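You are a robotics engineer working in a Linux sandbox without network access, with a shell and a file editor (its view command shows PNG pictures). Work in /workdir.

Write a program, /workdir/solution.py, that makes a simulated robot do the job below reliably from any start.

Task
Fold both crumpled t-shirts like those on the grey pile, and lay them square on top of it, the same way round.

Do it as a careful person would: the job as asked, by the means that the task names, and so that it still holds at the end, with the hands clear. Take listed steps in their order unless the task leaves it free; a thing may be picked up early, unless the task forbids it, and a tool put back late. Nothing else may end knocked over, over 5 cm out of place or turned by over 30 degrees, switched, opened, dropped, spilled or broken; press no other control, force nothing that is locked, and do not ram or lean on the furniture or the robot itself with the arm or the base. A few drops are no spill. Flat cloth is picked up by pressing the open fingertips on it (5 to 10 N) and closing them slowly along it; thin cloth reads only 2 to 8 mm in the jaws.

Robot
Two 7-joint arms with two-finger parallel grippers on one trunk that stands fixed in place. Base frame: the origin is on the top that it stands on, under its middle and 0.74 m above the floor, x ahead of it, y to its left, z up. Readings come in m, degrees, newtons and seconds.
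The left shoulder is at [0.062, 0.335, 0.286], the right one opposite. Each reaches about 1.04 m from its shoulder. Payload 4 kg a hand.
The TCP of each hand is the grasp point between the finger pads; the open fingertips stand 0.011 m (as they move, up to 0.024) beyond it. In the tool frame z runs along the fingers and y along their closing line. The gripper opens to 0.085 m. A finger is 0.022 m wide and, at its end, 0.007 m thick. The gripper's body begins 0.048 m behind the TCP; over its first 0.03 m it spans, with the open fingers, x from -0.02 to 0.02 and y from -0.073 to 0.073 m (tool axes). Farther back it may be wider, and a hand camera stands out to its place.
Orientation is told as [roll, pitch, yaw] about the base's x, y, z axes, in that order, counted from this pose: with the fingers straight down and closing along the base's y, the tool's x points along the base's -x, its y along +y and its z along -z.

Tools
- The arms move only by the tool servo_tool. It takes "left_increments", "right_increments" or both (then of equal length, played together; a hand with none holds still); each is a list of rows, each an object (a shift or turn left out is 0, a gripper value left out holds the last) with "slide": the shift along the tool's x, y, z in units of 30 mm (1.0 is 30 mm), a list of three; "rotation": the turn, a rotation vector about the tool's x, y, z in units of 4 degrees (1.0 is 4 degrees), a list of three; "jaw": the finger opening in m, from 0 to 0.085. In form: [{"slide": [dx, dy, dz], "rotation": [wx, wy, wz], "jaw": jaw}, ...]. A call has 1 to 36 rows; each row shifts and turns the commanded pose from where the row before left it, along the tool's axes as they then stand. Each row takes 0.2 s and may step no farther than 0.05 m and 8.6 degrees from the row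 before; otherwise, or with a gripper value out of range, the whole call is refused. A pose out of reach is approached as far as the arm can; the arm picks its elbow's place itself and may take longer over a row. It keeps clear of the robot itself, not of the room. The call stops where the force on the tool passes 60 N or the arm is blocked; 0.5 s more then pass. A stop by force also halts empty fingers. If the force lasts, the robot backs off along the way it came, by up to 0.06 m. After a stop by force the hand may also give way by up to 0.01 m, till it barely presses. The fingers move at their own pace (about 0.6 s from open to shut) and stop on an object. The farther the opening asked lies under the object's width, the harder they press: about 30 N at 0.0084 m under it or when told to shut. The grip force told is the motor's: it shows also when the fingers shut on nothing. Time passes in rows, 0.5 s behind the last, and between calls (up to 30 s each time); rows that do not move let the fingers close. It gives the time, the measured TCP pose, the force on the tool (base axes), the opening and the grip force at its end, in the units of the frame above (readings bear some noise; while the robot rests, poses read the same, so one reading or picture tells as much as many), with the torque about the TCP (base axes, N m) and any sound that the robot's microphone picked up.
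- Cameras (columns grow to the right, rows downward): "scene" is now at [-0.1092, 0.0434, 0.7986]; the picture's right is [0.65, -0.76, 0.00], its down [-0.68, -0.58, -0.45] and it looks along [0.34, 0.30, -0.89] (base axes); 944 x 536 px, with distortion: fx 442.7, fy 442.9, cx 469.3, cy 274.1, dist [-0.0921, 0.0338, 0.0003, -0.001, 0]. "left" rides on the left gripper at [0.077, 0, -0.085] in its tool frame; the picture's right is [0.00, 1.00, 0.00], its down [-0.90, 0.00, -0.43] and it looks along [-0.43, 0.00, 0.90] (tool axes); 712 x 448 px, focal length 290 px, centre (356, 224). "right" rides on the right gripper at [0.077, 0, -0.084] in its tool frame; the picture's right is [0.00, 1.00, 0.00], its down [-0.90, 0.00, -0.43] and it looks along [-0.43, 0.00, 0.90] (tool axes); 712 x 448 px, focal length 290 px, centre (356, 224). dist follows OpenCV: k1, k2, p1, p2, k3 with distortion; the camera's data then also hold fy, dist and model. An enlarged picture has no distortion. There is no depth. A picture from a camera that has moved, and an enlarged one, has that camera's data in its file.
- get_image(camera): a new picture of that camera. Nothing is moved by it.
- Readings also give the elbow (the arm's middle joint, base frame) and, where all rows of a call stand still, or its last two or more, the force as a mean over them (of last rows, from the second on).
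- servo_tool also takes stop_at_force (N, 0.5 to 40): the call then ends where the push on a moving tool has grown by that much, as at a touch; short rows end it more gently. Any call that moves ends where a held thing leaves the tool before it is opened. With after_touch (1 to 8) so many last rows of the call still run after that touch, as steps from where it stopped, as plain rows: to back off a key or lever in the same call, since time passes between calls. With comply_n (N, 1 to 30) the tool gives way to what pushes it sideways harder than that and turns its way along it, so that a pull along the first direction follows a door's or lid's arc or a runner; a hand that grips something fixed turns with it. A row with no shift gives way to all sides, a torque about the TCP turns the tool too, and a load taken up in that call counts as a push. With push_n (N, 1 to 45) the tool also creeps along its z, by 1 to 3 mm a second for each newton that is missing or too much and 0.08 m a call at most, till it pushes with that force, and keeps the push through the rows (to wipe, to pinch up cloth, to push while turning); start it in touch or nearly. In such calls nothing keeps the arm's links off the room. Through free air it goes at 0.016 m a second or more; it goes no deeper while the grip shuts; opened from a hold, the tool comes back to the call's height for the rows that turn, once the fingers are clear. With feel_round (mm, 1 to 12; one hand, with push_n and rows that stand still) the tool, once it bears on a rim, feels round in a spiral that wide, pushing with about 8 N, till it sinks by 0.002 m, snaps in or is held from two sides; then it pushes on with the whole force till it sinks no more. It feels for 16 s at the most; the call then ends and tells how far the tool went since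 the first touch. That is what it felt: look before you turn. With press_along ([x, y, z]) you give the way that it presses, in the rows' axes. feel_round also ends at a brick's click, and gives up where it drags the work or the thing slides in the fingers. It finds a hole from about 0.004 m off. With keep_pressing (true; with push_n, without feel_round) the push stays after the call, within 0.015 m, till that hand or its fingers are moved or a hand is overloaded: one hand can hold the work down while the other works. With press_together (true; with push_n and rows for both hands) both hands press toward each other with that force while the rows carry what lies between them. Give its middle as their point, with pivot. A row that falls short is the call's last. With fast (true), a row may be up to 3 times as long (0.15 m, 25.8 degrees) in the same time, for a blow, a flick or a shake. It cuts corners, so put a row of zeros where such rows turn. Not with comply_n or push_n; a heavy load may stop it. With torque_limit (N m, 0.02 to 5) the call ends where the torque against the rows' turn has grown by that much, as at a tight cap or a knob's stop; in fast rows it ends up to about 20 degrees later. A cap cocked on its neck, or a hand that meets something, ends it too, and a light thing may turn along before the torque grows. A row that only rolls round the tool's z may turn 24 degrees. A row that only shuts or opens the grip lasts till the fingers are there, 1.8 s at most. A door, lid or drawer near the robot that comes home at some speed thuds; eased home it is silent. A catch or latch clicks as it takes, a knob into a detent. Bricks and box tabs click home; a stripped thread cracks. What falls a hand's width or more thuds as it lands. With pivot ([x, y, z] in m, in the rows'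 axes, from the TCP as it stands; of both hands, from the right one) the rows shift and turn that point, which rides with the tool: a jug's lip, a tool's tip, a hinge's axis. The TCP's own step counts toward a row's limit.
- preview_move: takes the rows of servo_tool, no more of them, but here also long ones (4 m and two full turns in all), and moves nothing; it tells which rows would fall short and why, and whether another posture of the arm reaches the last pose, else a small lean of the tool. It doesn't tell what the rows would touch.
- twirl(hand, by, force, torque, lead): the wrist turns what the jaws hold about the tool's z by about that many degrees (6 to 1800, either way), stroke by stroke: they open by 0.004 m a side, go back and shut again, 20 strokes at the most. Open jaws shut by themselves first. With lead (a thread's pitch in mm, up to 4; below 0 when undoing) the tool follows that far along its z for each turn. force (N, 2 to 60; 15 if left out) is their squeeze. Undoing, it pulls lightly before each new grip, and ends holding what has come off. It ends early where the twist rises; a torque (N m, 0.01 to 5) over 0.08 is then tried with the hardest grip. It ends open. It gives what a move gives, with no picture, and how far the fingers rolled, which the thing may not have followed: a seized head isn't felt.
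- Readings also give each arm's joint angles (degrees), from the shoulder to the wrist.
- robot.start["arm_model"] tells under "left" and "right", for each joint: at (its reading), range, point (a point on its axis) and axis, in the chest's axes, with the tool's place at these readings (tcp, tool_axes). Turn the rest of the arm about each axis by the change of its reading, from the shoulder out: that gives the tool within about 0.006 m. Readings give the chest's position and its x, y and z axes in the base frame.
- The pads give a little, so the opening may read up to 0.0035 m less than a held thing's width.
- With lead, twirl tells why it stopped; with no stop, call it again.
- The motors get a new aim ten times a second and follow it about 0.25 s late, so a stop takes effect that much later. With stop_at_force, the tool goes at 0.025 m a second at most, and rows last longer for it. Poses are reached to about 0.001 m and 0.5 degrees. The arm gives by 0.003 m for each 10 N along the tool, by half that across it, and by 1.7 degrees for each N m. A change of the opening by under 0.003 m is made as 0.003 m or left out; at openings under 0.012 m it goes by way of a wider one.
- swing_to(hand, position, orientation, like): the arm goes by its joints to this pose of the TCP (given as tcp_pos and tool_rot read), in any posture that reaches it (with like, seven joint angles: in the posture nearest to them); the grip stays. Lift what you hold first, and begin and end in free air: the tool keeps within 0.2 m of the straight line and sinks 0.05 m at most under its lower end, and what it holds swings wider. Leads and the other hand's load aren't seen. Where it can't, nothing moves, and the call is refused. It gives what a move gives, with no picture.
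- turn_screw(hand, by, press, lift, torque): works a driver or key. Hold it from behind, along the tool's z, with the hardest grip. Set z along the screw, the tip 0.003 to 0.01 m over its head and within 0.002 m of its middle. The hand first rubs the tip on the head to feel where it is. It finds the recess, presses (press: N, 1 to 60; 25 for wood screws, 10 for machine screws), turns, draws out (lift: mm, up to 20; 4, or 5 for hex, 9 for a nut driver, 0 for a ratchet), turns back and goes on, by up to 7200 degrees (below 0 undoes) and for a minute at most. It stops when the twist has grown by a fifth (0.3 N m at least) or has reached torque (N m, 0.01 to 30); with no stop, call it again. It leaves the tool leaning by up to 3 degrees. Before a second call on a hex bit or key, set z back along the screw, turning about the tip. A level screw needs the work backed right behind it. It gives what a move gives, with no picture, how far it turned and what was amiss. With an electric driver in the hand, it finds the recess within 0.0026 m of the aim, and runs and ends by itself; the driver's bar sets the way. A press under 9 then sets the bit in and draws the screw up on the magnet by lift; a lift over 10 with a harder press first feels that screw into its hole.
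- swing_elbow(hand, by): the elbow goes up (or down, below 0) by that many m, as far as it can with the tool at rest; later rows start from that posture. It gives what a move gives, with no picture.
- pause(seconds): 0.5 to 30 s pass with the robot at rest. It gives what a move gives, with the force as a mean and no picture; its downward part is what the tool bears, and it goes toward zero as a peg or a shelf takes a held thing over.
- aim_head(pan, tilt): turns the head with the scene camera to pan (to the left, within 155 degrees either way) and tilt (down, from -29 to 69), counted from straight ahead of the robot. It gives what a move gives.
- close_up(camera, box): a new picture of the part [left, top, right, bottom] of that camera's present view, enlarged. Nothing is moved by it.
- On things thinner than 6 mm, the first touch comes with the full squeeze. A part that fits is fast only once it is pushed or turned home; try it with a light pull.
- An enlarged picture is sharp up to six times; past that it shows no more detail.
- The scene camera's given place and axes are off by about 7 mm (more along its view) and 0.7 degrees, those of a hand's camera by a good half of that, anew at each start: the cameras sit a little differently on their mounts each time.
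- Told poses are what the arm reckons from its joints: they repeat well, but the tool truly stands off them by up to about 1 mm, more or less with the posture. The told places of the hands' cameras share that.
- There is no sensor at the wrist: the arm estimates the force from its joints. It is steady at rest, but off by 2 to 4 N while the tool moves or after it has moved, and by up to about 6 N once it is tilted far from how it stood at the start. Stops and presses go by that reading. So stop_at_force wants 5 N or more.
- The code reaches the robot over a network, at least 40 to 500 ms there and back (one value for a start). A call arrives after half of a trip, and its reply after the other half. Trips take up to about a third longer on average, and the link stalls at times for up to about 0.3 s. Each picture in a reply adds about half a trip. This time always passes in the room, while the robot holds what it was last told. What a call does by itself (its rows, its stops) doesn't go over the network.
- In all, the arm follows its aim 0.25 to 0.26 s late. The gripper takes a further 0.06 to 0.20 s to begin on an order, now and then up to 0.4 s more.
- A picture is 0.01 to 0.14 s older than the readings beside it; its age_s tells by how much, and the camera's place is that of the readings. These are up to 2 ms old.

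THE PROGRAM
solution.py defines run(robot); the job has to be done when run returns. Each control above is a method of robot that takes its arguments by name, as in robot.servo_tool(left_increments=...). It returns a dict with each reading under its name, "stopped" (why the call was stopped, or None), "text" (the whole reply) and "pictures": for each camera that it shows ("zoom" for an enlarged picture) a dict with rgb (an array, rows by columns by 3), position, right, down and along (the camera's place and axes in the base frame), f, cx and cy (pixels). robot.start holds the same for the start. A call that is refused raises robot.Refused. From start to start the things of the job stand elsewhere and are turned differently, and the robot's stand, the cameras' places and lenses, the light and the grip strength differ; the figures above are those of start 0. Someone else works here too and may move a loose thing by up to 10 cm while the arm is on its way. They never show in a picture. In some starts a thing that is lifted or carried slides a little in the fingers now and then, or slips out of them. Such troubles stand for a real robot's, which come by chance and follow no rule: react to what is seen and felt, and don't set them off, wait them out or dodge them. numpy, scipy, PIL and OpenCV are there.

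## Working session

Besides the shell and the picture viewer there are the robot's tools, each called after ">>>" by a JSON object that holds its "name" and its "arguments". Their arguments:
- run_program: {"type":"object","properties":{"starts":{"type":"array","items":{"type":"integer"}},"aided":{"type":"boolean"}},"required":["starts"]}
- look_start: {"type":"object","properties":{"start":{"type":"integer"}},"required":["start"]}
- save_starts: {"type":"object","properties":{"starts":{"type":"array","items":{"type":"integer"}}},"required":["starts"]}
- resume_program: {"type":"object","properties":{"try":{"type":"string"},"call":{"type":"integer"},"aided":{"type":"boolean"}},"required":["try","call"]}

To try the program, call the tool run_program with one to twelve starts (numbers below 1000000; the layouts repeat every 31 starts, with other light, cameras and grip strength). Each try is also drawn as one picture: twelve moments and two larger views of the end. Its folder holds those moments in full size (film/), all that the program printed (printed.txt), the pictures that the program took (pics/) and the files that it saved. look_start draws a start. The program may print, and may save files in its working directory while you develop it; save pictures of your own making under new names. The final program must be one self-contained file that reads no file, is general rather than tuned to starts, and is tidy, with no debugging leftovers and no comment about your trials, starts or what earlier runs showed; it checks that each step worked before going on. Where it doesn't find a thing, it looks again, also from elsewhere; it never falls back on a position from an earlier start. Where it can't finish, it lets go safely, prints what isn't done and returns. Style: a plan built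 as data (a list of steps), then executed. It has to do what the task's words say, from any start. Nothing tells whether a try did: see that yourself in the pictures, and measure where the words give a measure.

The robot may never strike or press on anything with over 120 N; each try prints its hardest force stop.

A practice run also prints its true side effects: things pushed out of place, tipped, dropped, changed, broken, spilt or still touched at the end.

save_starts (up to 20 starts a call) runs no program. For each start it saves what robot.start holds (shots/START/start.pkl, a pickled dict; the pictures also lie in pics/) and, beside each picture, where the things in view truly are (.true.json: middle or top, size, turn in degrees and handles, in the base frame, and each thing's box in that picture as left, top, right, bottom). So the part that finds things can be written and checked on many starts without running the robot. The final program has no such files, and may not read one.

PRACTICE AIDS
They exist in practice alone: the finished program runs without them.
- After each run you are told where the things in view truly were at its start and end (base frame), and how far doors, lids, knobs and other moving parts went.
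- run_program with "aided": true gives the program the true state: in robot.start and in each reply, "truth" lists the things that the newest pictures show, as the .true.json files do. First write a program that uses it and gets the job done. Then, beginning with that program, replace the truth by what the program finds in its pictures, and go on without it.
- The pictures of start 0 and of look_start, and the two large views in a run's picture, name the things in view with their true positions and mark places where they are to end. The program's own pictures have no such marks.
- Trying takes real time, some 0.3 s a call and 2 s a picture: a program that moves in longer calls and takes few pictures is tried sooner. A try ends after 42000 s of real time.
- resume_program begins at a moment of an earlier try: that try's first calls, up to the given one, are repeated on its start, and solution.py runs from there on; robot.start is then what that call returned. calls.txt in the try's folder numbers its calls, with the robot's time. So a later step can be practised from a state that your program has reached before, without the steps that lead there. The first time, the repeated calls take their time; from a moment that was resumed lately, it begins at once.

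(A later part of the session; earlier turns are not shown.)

```bash
cd /workdir && wc -l src/*.py && ls dev && ls | head -50
```

```text
  415 src/10_arms.py
  184 src/20_sight.py
  198 src/25_shirt.py
  125 src/30_moves.py
  114 src/35_eyes.py
  188 src/40_places.py
  335 src/50_job.py
 1559 total
a.png
after.py
b.png
base.py
build.sh
c1.py
e1.py
e10.py
e11.py
e12.py
e13.py
e14.py
e15.py
e2.py
e3.py
e4.py
e5.py
e6.py
e7.py
e8.py
e9.py
ed.py
ends.py
grips.py
k1.py
k2.py
keys.py
keytab.py
last.sh
lg.sh
lib.py
logwrap.py
mk.sh
mock.py
pic.py
set.sh
sheet.py
sheet0.png
sheet1.png
sheet2.py
sheet3.py
show.py
ss.py
t1.py
t10.py
t11.py
t12.py
t13.py
t14.py
t2.py
t3.py
t4.py
t5.py
t6.py
t7.py
t8.py
t9.py
topv.py
trace.py
v1.py
v2.py
v3.py
v4.py
v5.py
v6.py
vis.py
xlib.py
dev
pics
runs
shots
solution.py
src
start0
```

```bash
cd /workdir && cat src/10_arms.py src/20_sight.py
```

```text
import itertools
from dataclasses import dataclass, field, replace

import cv2
import numpy as np
from scipy import ndimage
from scipy.spatial import cKDTree
from scipy.spatial.transform import Rotation

HANDS = ("left", "right")
UP = np.array([0.0, 0.0, 1.0])


class Setback(Exception):
    """A step did not work out; the things have to be looked at again."""


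def other(hand):
    return HANDS[1 - HANDS.index(hand)]


def norm(v):
    return np.linalg.norm(v, axis=-1)


def unit(v):
    return np.asarray(v, float) / (norm(v)[..., None] + 1e-12)


def heading(degrees):
    return np.stack([np.cos(np.radians(degrees)), np.sin(np.radians(degrees))], -1)


def bearing(v):
    v = np.asarray(v)
    return np.degrees(np.arctan2(v[..., 1], v[..., 0]))


def wrap(degrees, period=360.0):
    return (degrees + period / 2) % period - period / 2


def left_of(v):
    return np.stack([-v[..., 1], v[..., 0]], -1)


def at(xy, z):
    return np.array([xy[0], xy[1], z])


def excess(x):
    return np.maximum(x, 0.0)


# ------------------------------------------------------------------ arm geometry

FINGERS_DOWN = np.diag([-1.0, 1.0, -1.0])
SHOULDER = {"left": np.array([0.06, 0.33, 0.286]), "right": np.array([0.06, -0.33, 0.286])}
UPPER_ARM, FOREARM, WRIST_TO_TIP = 0.421, 0.314, 0.333
TCP_TO_TIP = 0.0235  # with the fingers nearly shut

# Balls that wrap the hand (tool axes, from the fingertips), the arm and the head's post.
HAND_BALLS = np.array([[0, 0, -0.015, 0.022], [0, -0.035, -0.08, 0.036], [0, 0.035, -0.08, 0.036],
                       [0.077, 0, -0.11, 0.022], [0, 0, -0.12, 0.045], [0.02, 0, -0.19, 0.063],
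                       [0, 0, -0.265, 0.05], [0, 0, -0.333, 0.055]])
ARM_RADII = np.r_[HAND_BALLS[:, 3], 0.05, 0.05, 0.055, 0.075, 0.055, 0.05, 0.05, 0.07, 0.05, 0.05]
POST_BALLS = np.array([[0, 0, 0.03, 0.048], [0.03, 0, 0.1, 0.045], [-0.03, 0, 0.1, 0.05]]
                      + [[0.005 - 0.2 * z, 0, z, 0.035] for z in np.arange(0.17, 0.8, 0.07)]
                      + [[-0.12, 0, 0.82, 0.08]])
STAND_BALLS = np.array([[*SHOULDER[hand][:2], z, 0.05] for hand in HANDS for z in (0.02, 0.085, 0.15, 0.215, 0.28)])


def tool_axes(closing, lean):
    """Tool axes for a closing line's bearing and the wrist's lean (a level vector, degrees)."""
    lean = np.asarray(lean, float)
    line = heading(np.broadcast_to(closing, lean.shape[:-1]))
    upright = np.zeros(lean.shape[:-1] + (3, 3))
    upright[..., :2, 0], upright[..., :2, 1], upright[..., 2, 2] = left_of(line), line, -1
    turn = np.concatenate([left_of(lean), np.zeros_like(lean[..., :1])], -1).reshape(-1, 3)
    return Rotation.from_rotvec(turn, degrees=True).as_matrix().reshape(upright.shape) @ upright


def posture(hand, tip, axes):
    """Elbow-up joint angles, the wrist's distance from the shoulder and the arm's balls."""
    shoulder = SHOULDER[hand]
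    wrist = tip - WRIST_TO_TIP * axes[..., 2]
    span = wrist - shoulder
    reach, out = norm(span), unit(span * [1, 1, 0])
    bend = np.arccos(np.clip((reach ** 2 - UPPER_ARM ** 2 - FOREARM ** 2)
                             / (2 * UPPER_ARM * FOREARM), -0.99, 0.99))
    pitch = (np.arctan2(norm(span[..., :2]), span[..., 2])
             - np.arctan2(FOREARM * np.sin(bend), UPPER_ARM + FOREARM * np.cos(bend)))

    def pitched(angle):
        return out * np.sin(angle)[..., None] + UP * np.cos(angle)[..., None]

    elbow = shoulder + UPPER_ARM * pitched(pitch)
    forearm = np.stack([pitched(pitch + bend + np.pi / 2), np.cross(UP, out), pitched(pitch + bend)], -2)
    m = forearm @ (axes * [-1, -1, 1])
    twist = np.arctan2(m[..., 1, 2], m[..., 0, 2])
    roll = np.arctan2(m[..., 1, 0] - m[..., 0, 1], m[..., 0, 0] + m[..., 1, 1]) - twist
    sign = 1 if hand == "left" else -1
    joints = np.degrees(np.stack([-sign * np.arctan2(out[..., 1], out[..., 0]), pitch, 0 * pitch, bend,
                                  sign * twist, np.arccos(np.clip(m[..., 2, 2], -1, 1)), sign * roll], -1))
    links = ([wrist + (elbow - wrist) * t for t in (0.25, 0.5, 0.75, 1)]
             + [elbow + (shoulder - elbow) * t for t in (0.25, 0.5, 0.75, 1)]
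             + [0 * elbow + at(shoulder, z) for z in (0.16, 0.05)])
    balls = np.concatenate([tip[..., None, :] + HAND_BALLS[:, :3] @ np.swapaxes(axes, -1, -2),
                            np.stack(links, -2)], -2)
    return wrap(joints), reach, balls


def parked_pose(hand, outward=0):
    """A pose out of the way, ahead of the shoulder or turned outward from there."""
    azimuth = outward if hand == "left" else -outward
    return at(SHOULDER[hand][:2] + 0.44 * heading(azimuth), 0.3), tool_axes(azimuth - 90, np.zeros(2))


def parked_balls(hand):
    return np.c_[posture(hand, *parked_pose(hand))[2], ARM_RADII]


def gaps(balls, radii, others, other_radii):
    """For each ball, its clearance from the nearest of the others."""
    square = ((balls ** 2).sum(-1)[..., :, None] + (others ** 2).sum(-1)[..., None, :]
              - 2 * balls @ np.swapaxes(others, -1, -2))
    return (np.sqrt(excess(square)) - other_radii).min(-1) - radii


@dataclass
class Room:
    """What the arms keep clear of: walls as (outward normal, offset), and balls."""
    walls: list = field(default_factory=list)
    balls: np.ndarray = field(default_factory=lambda: np.zeros((0, 4)))

    def plus(self, balls):
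        return Room(self.walls, np.vstack([self.balls, balls]))


def strain(hand, tip, axes, room):
    """How near a pose comes to the arm's limits (0 at ease, 1 at the limit), with its posture."""
    joints, reach, balls = posture(hand, tip, axes)
    fixed = np.vstack([POST_BALLS, STAND_BALLS, room.balls])
    limits = np.stack([(reach - 0.69) / 0.038, (0.285 - reach) / 0.03, (np.abs(joints[..., 0]) - 150) / 20,
                       -joints[..., 1] / 22, (np.abs(joints[..., 4]) - 60) / 60, (joints[..., 5] - 104) / 12,
                       (0.24 - norm(balls[..., 7, :2] - SHOULDER[hand][:2])) / 0.07,
                       (0.07 - balls[..., 3, 2]) / 0.025], -1)
    parts = [limits, (0.03 - gaps(balls[..., :13, :], ARM_RADII[:13], fixed[:, :3], fixed[:, 3])) / 0.03]
    parts += [(0.05 - (offset - balls[..., :13, :2] @ outward - ARM_RADII[:13])) / 0.04
              for outward, offset in room.walls]
    return excess(np.concatenate(parts, -1)), joints, balls


@dataclass
class Key:
    """A place that the fingertips pass on their way."""
    tip: np.ndarray
    closing: float             # bearing of the line along which the fingers close
    level: float = 0.0         # how much it matters that both fingertips are at one height
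    speed: float = 0.2         # of the move that leads here
    lean: np.ndarray = field(default_factory=lambda: np.zeros(2))
    firm: float = 0.0          # how much it matters that the lean stays as given
    arch: float = 0.0          # if given, by how much the two hands are to lean apart

    @property
    def axes(self):
        return tool_axes(self.closing, self.lean)

    def moved(self, shift, **changes):
        return replace(self, tip=self.tip + shift, **changes)


@dataclass
class Fit:
    """Paths of the hands with their cost and their worst strain."""
    cost: float
    worst: float
    paths: dict

    @property
    def feasible(self):
        return self.worst <= 1


def with_midpoints(values, axis=0):
    values = np.moveaxis(np.asarray(values, float), axis, 0)
    dense = np.repeat(values, 2, 0)
    return np.moveaxis((dense[:-1] + dense[1:]) / 2, 0, axis)


def fit_leans(paths, room, rounds=12, guess=None):
    """Leans the hands along their paths so that the arms reach and stay apart; the guess is an earlier fit."""
    hands = list(paths)
    if len(hands) == 1:
        room = room.plus(parked_balls(other(hands[0])))
    tips, closing, wanted, level, firm, arch = (
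        np.array([[getattr(key, name) for key in paths[h]] for h in hands], float)
        for name in ("tip", "closing", "lean", "level", "firm", "arch"))
    steps = norm(np.diff(tips, axis=1))[..., None]

    def residuals(leans):
        dense = with_midpoints(leans, 2)
        strains, arms, rolls = [], [], []
        for i, hand in enumerate(hands):
            axes = tool_axes(with_midpoints(closing[i]), dense[:, i])
            near, joints, balls = strain(hand, with_midpoints(tips[i]) + 0 * axes[..., 0], axes, room)
            strains += [near, excess(norm(dense[:, i]) - 50)[..., None] / 20]
            arms.append(balls)
            rolls.append(np.abs(np.unwrap(joints[0, :, 6], period=360)).max())
        if len(hands) == 2:
            strains.append(excess(0.033 - gaps(arms[0], ARM_RADII, arms[1], ARM_RADII)) / 0.027)
        strains = np.concatenate(strains, -1)
        parts = [strains, (leans - wanted) * (1 / 50 + firm[..., None] / 3),
                 (leans * heading(closing)).sum(-1) * level / 5, np.diff(leans, axis=2) / (3 + 200 * steps)]
        apart = ((leans[:, 0] - leans[:, -1]) * unit(tips[0, :, :2] - tips[-1, :, :2])).sum(-1)
        parts.append((apart - arch[0]) * (arch[0] > 0) / 6)
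        return np.hstack([p.reshape(len(leans), -1) for p in parts]), strains[0].max(), np.array(rolls)

    out = tips[..., :2] - np.array([SHOULDER[h][:2] for h in hands])[:, None]
    leans = wanted + unit(out) * (np.clip((0.45 - norm(out)) * 100, -30, 30) * (firm == 0))[..., None]
    if guess:
        leans = np.array([[key.lean for key in guess.paths[h]] for h in hands])
    probes = np.vstack([np.zeros(leans.size), 0.2 * np.eye(leans.size)]).reshape((-1,) + leans.shape)
    for _ in range(rounds):
        r = residuals(leans + probes)[0]
        step = -np.linalg.lstsq((r[1:] - r[0]).T / 0.2, r[0], rcond=None)[0].reshape(leans.shape)
        tries = np.array([leans + np.clip(step, -20, 20) * s for s in (0, 0.1, 0.4, 1)])
        costs = (residuals(tries)[0] ** 2).sum(1)
        leans = tries[costs.argmin()]
        if costs.min() > 0.98 * costs[0]:
            break
    r, worst, rolls = residuals(leans[None])
    rolled = excess(rolls - 125) / 35
    fitted = {h: [replace(key, lean=lean) for key, lean in zip(paths[h], leans[i])] for i, h in enumerate(hands)}
    worst = max(worst, rolled.max())
    return Fit((r ** 2).sum() + (2 * rolled ** 2 + rolls / 1000 + 1000 * excess(rolled - 1)).sum()
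               + 100 * excess(worst - 1) * (rounds > 0), worst, fitted)


def feasible_fits(ways, room, extra_cost=0.0):
    """Those ways (hand: keys) to make a move that the arms can follow, each hand its easier way round."""
    fits = []
    for paths in ways:
        flipped = [{hand: [replace(key, closing=key.closing + flip) for key in keys]
                    for (hand, keys), flip in zip(paths.items(), flips)}
                   for flips in itertools.product((0, 180), repeat=len(paths))]
        fit = None
        for rounds in (2, 10):
            option = min(flipped, key=lambda option: fit_leans(option, room, 0, fit).cost)
            fit = fit_leans(option, room, rounds, fit)
        if fit.feasible:
            fits.append(replace(fit, cost=fit.cost + extra_cost))
    return sorted(fits, key=lambda fit: fit.cost)


def easiest(options, room, count=40):
    """The feasible fits of the cheapest options (cost, ways), the easiest first."""
    fits = []
    for cost, ways in sorted(options, key=lambda option: option[0])[:count]:
        if cost == np.inf or len(fits) >= 3 and cost > fits[0].cost:
            break
        fits = sorted(fits + feasible_fits(ways, room, cost), key=lambda fit: fit.cost)
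    return fits


# ------------------------------------------------------------------ moving

ROW_SECONDS, ROW_DEGREES, ROWS_PER_CALL = 0.2, 8.0, 36
THINNEST_GRIP, THICKEST_GRIP, LET_GO, WIDE_OPEN = 0.0007, 0.02, 0.026, 0.085


class Arms:
    """Moves the hands and keeps their commanded poses and the latest readings."""

    def __init__(self, robot):
        self.robot = robot
        self.readings = dict(robot.start)
        self.aim = {hand: self.measured(hand) for hand in HANDS}

    def call(self, control, **arguments):
        reply = getattr(self.robot, control)(**arguments)
        self.readings.update(reply)
        return reply

    def measured(self, hand):
        axes = Rotation.from_euler("xyz", self.readings[hand + "_tool_rot"], degrees=True).as_matrix()
        axes = axes @ FINGERS_DOWN
        return self.readings[hand + "_tcp_pos"] + TCP_TO_TIP * axes[:, 2], axes

    def tip(self, hand):
        return self.aim[hand][0]

    def opening(self, hand):
        return self.readings[hand + "_width"]

    def holds(self, hand):
        return THINNEST_GRIP < self.opening(hand) < THICKEST_GRIP

    def key(self, hand):
        """The hand's commanded pose as a key."""
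        tip, axes = self.aim[hand]
        lean = -unit(axes[:2, 2]) * np.degrees(np.arccos(min(-axes[2, 2], 1)))
        upright = tool_axes(90, lean).T @ axes
        return Key(tip, bearing(FINGERS_DOWN @ upright[:, 1]), lean=lean, firm=1)

    @staticmethod
    def rows(start, poses):
        """Rows of increments that lead from a pose through poses (fingertip, axes, opening or None)."""
        (tip, axes), rows = start, []
        for next_tip, next_axes, jaw in poses:
            shift = next_tip - tip - TCP_TO_TIP * (next_axes[:, 2] - axes[:, 2])
            turn = Rotation.from_matrix(axes.T @ next_axes).as_rotvec(degrees=True)
            rows.append({"slide": (axes.T @ shift / 0.03).tolist(), "rotation": (turn / 4).tolist()})
            if jaw is not None:
                rows[-1]["jaw"] = float(jaw)
            tip, axes = next_tip, next_axes
        return rows

    def play(self, poses, **options):
        """Plays one pose a row for each hand given; raises Setback where the arms fall short."""
        for first in range(0, len(next(iter(poses.values()))), ROWS_PER_CALL):
            part = {h: p[first:first + ROWS_PER_CALL] for h, p in poses.items()}
            reply = self.call("servo_tool", **options,
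                              **{h + "_increments": self.rows(self.aim[h], p) for h, p in part.items()})
            if reply["stopped"] or "out of reach" in reply["text"]:
                self.aim.update({h: self.measured(h) for h in part})
                raise Setback(reply["stopped"] or "a pose was out of reach")
            self.aim.update({h: p[-1][:2] for h, p in part.items()})

    def poses_along(self, paths):
        """Cuts the hands' paths of keys into poses a row apart."""
        poses = {hand: [(*self.aim[hand], None)] for hand in paths}
        for keys in zip(*paths.values()):
            legs, count = {}, 1
            for hand, key in zip(paths, keys):
                tip, axes, _ = poses[hand][-1]
                turn = Rotation.from_matrix(axes.T @ key.axes).as_rotvec()
                legs[hand] = tip, axes, key.tip - tip, turn
                length = norm(key.tip - tip) + TCP_TO_TIP * norm(turn)
                count = max(count, length / (key.speed * ROW_SECONDS), np.degrees(norm(turn)) / ROW_DEGREES)
            for hand, (tip, axes, shift, turn) in legs.items():
                poses[hand] += [(tip + shift * t, axes @ Rotation.from_rotvec(turn * t).as_matrix(), None)
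                                for t in np.linspace(0, 1, int(np.ceil(count)) + 1)[1:]]
        return {hand: p[1:] for hand, p in poses.items()}

    def follow(self, paths, **options):
        self.play(self.poses_along(paths), **options)

    def can_follow(self, paths):
        rows = {h + "_increments": self.rows(self.aim[h], [(k.tip, k.axes, None) for k in keys])
                for h, keys in paths.items()}
        return "fall short" not in self.call("preview_move", **rows)["text"]

    def swing(self, hand, tip, axes):
        """Takes an empty hand through free air to a pose, elbow up; tells whether it got there."""
        orientation = Rotation.from_matrix(axes @ FINGERS_DOWN).as_euler("xyz", degrees=True)
        try:
            reply = self.call("swing_to", hand=hand, position=(tip - TCP_TO_TIP * axes[:, 2]).tolist(),
                              orientation=orientation.tolist(), like=posture(hand, tip, axes)[0].tolist())
        except self.robot.Refused:
            return False
        arrived = not reply["stopped"] and norm(self.measured(hand)[0] - tip) < 0.004
        self.aim[hand] = (tip, axes) if arrived else self.measured(hand)
        return arrived

    def raise_elbow(self, hand):
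        """Brings back an elbow that has drifted sideways on a long way."""
        if abs(self.readings[hand + "_joint angles"][2]) > 30:
            self.swing(hand, *self.aim[hand])

    def set_jaws(self, hands, opening):
        if any(abs(self.opening(hand) - opening) > 0.003 for hand in hands):
            self.play({hand: [(*self.aim[hand], opening)] for hand in hands})

    def park(self, hand, outward=0):
        tip, axes = parked_pose(hand, outward)
        return norm(self.tip(hand) - tip) < 0.005 or self.swing(hand, tip, axes)

    def go_to_start(self, fits, opening):
        """Takes the hands to the start of the first fit that the robot can follow; gives its paths."""
        for fit in fits[:4]:
            for hand in HANDS:
                self.park(hand)
            self.set_jaws(fit.paths, opening)
            if (all(self.swing(hand, keys[0].tip, keys[0].axes) for hand, keys in fit.paths.items())
                    and self.can_follow(fit.paths)):
                return fit.paths
        raise Setback("the arms find no way to make the move")

    def touch_down(self, hand, depth):
        """Lowers a hand till it meets something."""
        try:
            self.follow({hand: [self.key(hand).moved(-depth * UP, speed=0.012)]}, stop_at_force=5)
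        except Setback:
            return
        raise Setback("the fingers met nothing")

    def pinch(self, keys, opening):
        """Presses the open fingertips on the cloth and closes them slowly along it; tells whether all hold it."""
        self.follow({hand: [key.moved(0.03 * UP)] for hand, key in keys.items()})
        rows = [(0.015, 1), (0.006, 1), (0, 1), (0.0002, 1), (0.0004, 0.75), (0.0006, 0.5), (0.0008, 0.3),
                (0.001, 0), (0.0012, 0), (0.0014, 0), (0.0016, 0), (0.004, 0), (0.012, 0), (0.025, 0)]
        self.play({hand: [(key.tip + UP * (rise + 0.011 * abs(key.axes[2, 0])), key.axes, opening * share)
                          for rise, share in rows] for hand, key in keys.items()})
        return all(self.holds(hand) for hand in keys)

    def release(self, keys, cloth, sweep=0.012):
        """Opens the fingers a little and draws them along their closing line, away from the cloth's middle."""
        rows = [(0.0003, 0), (0.0006, 0), (0.001, 0), (0.0015, 0.3), (0.002, 0.6), (0.015, 1), (0.05, 1)]
        poses = {}
        for hand, key in keys.items():
            line = heading(key.closing)
            away = line * np.copysign(sweep, line @ (key.tip[:2] - cloth))
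            poses[hand] = [(key.tip + at(away * share, rise), key.axes, LET_GO) for rise, share in rows]
        self.play(poses)


# ------------------------------------------------------------------ pictures

UNSEEN_EDGE = 1.5


def robot_balls(arms, but=None):
    """Balls (x, y, z, radius) that wrap the robot as it stands, but for one hand."""
    balls = [POST_BALLS[:-2] * [1, 1, 1, 0.9], STAND_BALLS]
    for hand in HANDS:
        tip, axes = arms.measured(hand)
        elbow = np.array(arms.readings[hand + "_elbow"])
        links = np.vstack([np.linspace(SHOULDER[hand], elbow, 14),
                           np.linspace(elbow, tip - WRIST_TO_TIP * axes[:, 2], 10)])
        balls.append(np.c_[links, np.full(len(links), 0.07)])
        if hand != but:
            balls.append(np.c_[tip + HAND_BALLS[:, :3] @ axes.T, np.full(len(HAND_BALLS), 0.075)])
    return np.vstack(balls)


class View:
    """A picture with its camera, and the part of it that the robot leaves free."""

    def __init__(self, picture, camera, arms, table=None):
        self.rgb, self.table = np.ascontiguousarray(picture["rgb"]), table
        self.place = np.array(picture["position"])
        self.axes = np.array([picture[name] for name in ("right", "down", "along")])
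        self.lens = np.array([[picture["f"], 0, picture["cx"]],
                              [0, picture.get("fy", picture["f"]), picture["cy"]], [0, 0, 1]])
        self.distortion = np.array(picture.get("dist", np.zeros(5)), float)
        self.free = np.ones(self.rgb.shape[:2], np.uint8)
        rows, columns = np.indices(self.free.shape)
        rays = self.rays(np.stack([columns, rows], -1)[2::4, 2::4])
        balls = robot_balls(arms, but=camera)
        offsets = balls[:, :3] - self.place
        hidden = (rays @ offsets.T > np.sqrt(excess(norm(offsets) ** 2 - balls[:, 3] ** 2))).any(-1)
        self.free[hidden[rows // 4, columns // 4]] = 0
        if camera in HANDS:
            across, down = (columns - picture["cx"]) / picture["f"], (rows - picture["cy"]) / picture["f"]
            gap = arms.opening(camera) * 4 - 0.05
            self.free[(down > 0.16 + 0.5 * excess(np.abs(across) - 0.55)) & (np.abs(across) > gap)] = 0
            self.free[down > 0.58] = 0

    def rays(self, pixels):
        flat = cv2.undistortPoints(np.float64(pixels).reshape(-1, 1, 2), self.lens, self.distortion)[:, 0]
        return unit(np.c_[flat, np.ones(len(flat))] @ self.axes).reshape(np.shape(pixels)[:-1] + (3,))

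    def chart(self, centre, half, cell, z=0.0, covered=None):
        """The level plane at height z as seen from straight above; 'covered' tells where cloth is expected."""
        steps = np.arange(-half, half, cell)
        places = np.stack(np.meshgrid(steps, steps), -1) + centre
        local = (np.dstack([places, np.full(places.shape[:2], z)]) - self.place) @ self.axes.T
        flat = local[..., :2] / np.maximum(local[..., 2:], 1e-3)
        square = np.minimum((flat ** 2).sum(-1, keepdims=True), 4)
        flat = flat * (1 + self.distortion[0] * square + self.distortion[1] * square ** 2)
        pixels = np.float32(flat * self.lens.diagonal()[:2] + self.lens[:2, 2])
        rgb = cv2.remap(self.rgb, pixels, None, cv2.INTER_LINEAR, borderMode=cv2.BORDER_REPLICATE)
        seen = cv2.remap(self.free, pixels, None, cv2.INTER_NEAREST) > 0
        bare = seen & (self.table.margin(places) > 0) if self.table else seen
        return Chart(places, rgb, seen, bare & ~covered(places) if covered else bare)


class Chart:
    """A map of colours, told as lightness and tint against the bare table."""

    def __init__(self, places, rgb, seen, bare):
        self.places, self.seen = places, seen
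        self.corner, self.cell = places[0, 0], places[0, 1, 0] - places[0, 0, 0]
        tone = np.log(cv2.GaussianBlur(np.float32(rgb), (0, 0), 0.8) + 8)
        if bare.any():
            known = tone[bare]
            tone -= np.median(known[known.sum(1) >= np.percentile(known.sum(1), 70)], axis=0)
        self.light, self.tint = tone.mean(-1), tone[..., ::2] - tone[..., 1:2]
        self.stripe = seen & (self.tint[..., 1] < -0.36) & (self.light > -0.9)

    def fill_from(self, chart):
        """Takes over from another chart of the same places what this one has not seen."""
        gap = ~self.seen
        for name in ("light", "tint", "stripe", "seen"):
            getattr(self, name)[gap] = getattr(chart, name)[gap]

    def cells(self, points):
        return (np.asarray(points) - self.corner) / self.cell

    def sample(self, image, points):
        return ndimage.map_coordinates(np.float32(image), np.moveaxis(self.cells(points), -1, 0)[::-1],
                                       order=1, mode="nearest")

    def cloth(self, tint):
        """Where cloth of that tint shows; grey cloth where the tint is None."""
        dark = self.seen & (self.light < -0.38)
        if tint is None:
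            return dark & (norm(self.tint) < 0.3) & (self.tint[..., 1] - self.tint[..., 0] > 0.06)
        return dark & (self.tint @ unit(tint) > np.maximum(0.42 * norm(tint), 0.85 * norm(self.tint)))

    def patches(self, mask, least=0.008):
        """The connected patches of a mask with their holes filled, the largest first."""
        labels, _ = ndimage.label(ndimage.binary_fill_holes(ndimage.binary_opening(mask)))
        areas = np.bincount(labels.ravel())[1:] * self.cell ** 2
        return [labels == i + 1 for i in np.argsort(-areas) if areas[i] > least]

    def outline(self, patch, step=0.004):
        """Evenly spaced points round a patch, anticlockwise."""
        ring = max(cv2.findContours(np.uint8(patch), cv2.RETR_EXTERNAL, cv2.CHAIN_APPROX_NONE)[0], key=len)
        ring = ndimage.gaussian_filter1d(np.float64(ring[::-1, 0]), 1, axis=0, mode="wrap")
        return resampled(self.corner + ring * self.cell, step)


def resampled(ring, step):
    ring = np.vstack([ring, ring[:1]])
    along = np.r_[0, np.cumsum(norm(np.diff(ring, axis=0)))]
    return np.stack([np.interp(np.arange(0, along[-1], step), along, ring[:, i]) for i in (0, 1)], -1)


@dataclass
class Table:
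    """The top's four edges as outward normals and offsets, the one that the robot faces first."""
    normals: np.ndarray
    offsets: np.ndarray

    def margin(self, points):
        """How far points lie within the edges."""
        return (self.offsets - np.asarray(points) @ self.normals.T).min(-1)

    def refine(self, chart):
        """Corrects the front edge by a closer view of it."""
        near = [(np.array(middle) @ self.normals[0], length) for angle, length, *middle in straight_edges(chart)
                if abs(wrap(angle - bearing(self.normals[0]))) < 3]
        near = [(offset, length) for offset, length in near if abs(offset - self.offsets[0]) < 0.04]
        if near:
            self.offsets[0] = max(near, key=lambda edge: edge[1])[0]

    @property
    def walls(self):
        """Planes that the arms stay behind: a wall may stand at any edge but the front one."""
        return [(normal, max(offset + 0.03, (STAND_BALLS[:, :2] @ normal).max() + 0.14))
                for normal, offset in zip(self.normals[1:], self.offsets[1:])]


def straight_edges(chart):
    """Straight edges other than those of garments, as (outward bearing, length in sight, x, y)."""
    lines = cv2.createLineSegmentDetector().detect(np.uint8(np.clip(220 + 300 * chart.light, 0, 255)))[0]
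    for ends in [] if lines is None else chart.corner + lines.reshape(-1, 2, 2) * chart.cell:
        outward = left_of(unit(ends[1] - ends[0]))
        outward *= np.sign(outward @ ends[0])
        points = np.linspace(*ends, 20)
        inner, outer = (np.median(chart.sample(chart.light, points + d * outward)) for d in (-0.02, 0.02))
        length = norm(ends[1] - ends[0]) * chart.sample(chart.seen, points).mean()
        if inner > -0.42 and length > (0.12 if outer > -0.55 else 0.3):
            yield bearing(outward), length, *ends.mean(0)


def find_table(charts):
    """Finds the top as the nearest long straight edges round the robot's stands."""
    segments = np.array([edge for chart in charts for edge in straight_edges(chart)])
    if not len(segments):
        raise Setback("the table's edges are not in sight")
    angles, lengths, middles = segments[:, 0], segments[:, 1], segments[:, 2:]
    apart = wrap(angles - angles[:, None], 90)
    votes = (np.abs(apart) < 2.5) * lengths ** 2
    best = votes.sum(1).argmax()
    normals = heading(angles[best] + np.average(apart[best], weights=votes[best]) + np.arange(4) * 90.0)
    reaches, offsets = normals @ middles.T, np.full(4, UNSEEN_EDGE)
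    for side in (0, 2, 1, 3) * 2:
        reach, beside = reaches[side], [side - 1, (side + 1) % 4]
        along = ((np.abs(wrap(angles - bearing(normals[side]))) < 3) & (reaches[beside].T < offsets[beside]).all(1)
                 & (reach > (STAND_BALLS[:, :2] @ normals[side]).max() + 0.02))
        support = (np.abs(reach - reach[:, None]) < 0.025) * along * lengths ** 2
        edges = np.flatnonzero(along & (support.sum(1) > 0.3 ** 2))
        offsets[side] = (np.average(reach, weights=support[edges[reach[edges].argmin()]]) if len(edges)
                         else UNSEEN_EDGE)
    spans = offsets + np.roll(offsets, 2)
    front = np.argmax(np.where(spans == spans.min(), normals[:, 0], -2))
    return Table(np.roll(normals, -front, 0), np.roll(offsets, -front))


def find_things(chart, table):
    """The garments on the table: (tint, or None for the grey pile; middle; area in sight)."""
    on_table = table.margin(chart.places) > 0
    coloured = chart.seen & (chart.light < -0.5) & (norm(chart.tint) > 0.28) & (chart.tint[..., 1] > -0.2)
    things = [(np.median(chart.tint[patch], axis=0), patch) for patch in chart.patches(coloured & on_table, 0.004)]
    things += [(None, patch) for patch in chart.patches(chart.cloth(None) & on_table, 0.006)]
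    return [(tint, chart.places[patch].mean(0), patch.sum() * chart.cell ** 2) for tint, patch in things]
```

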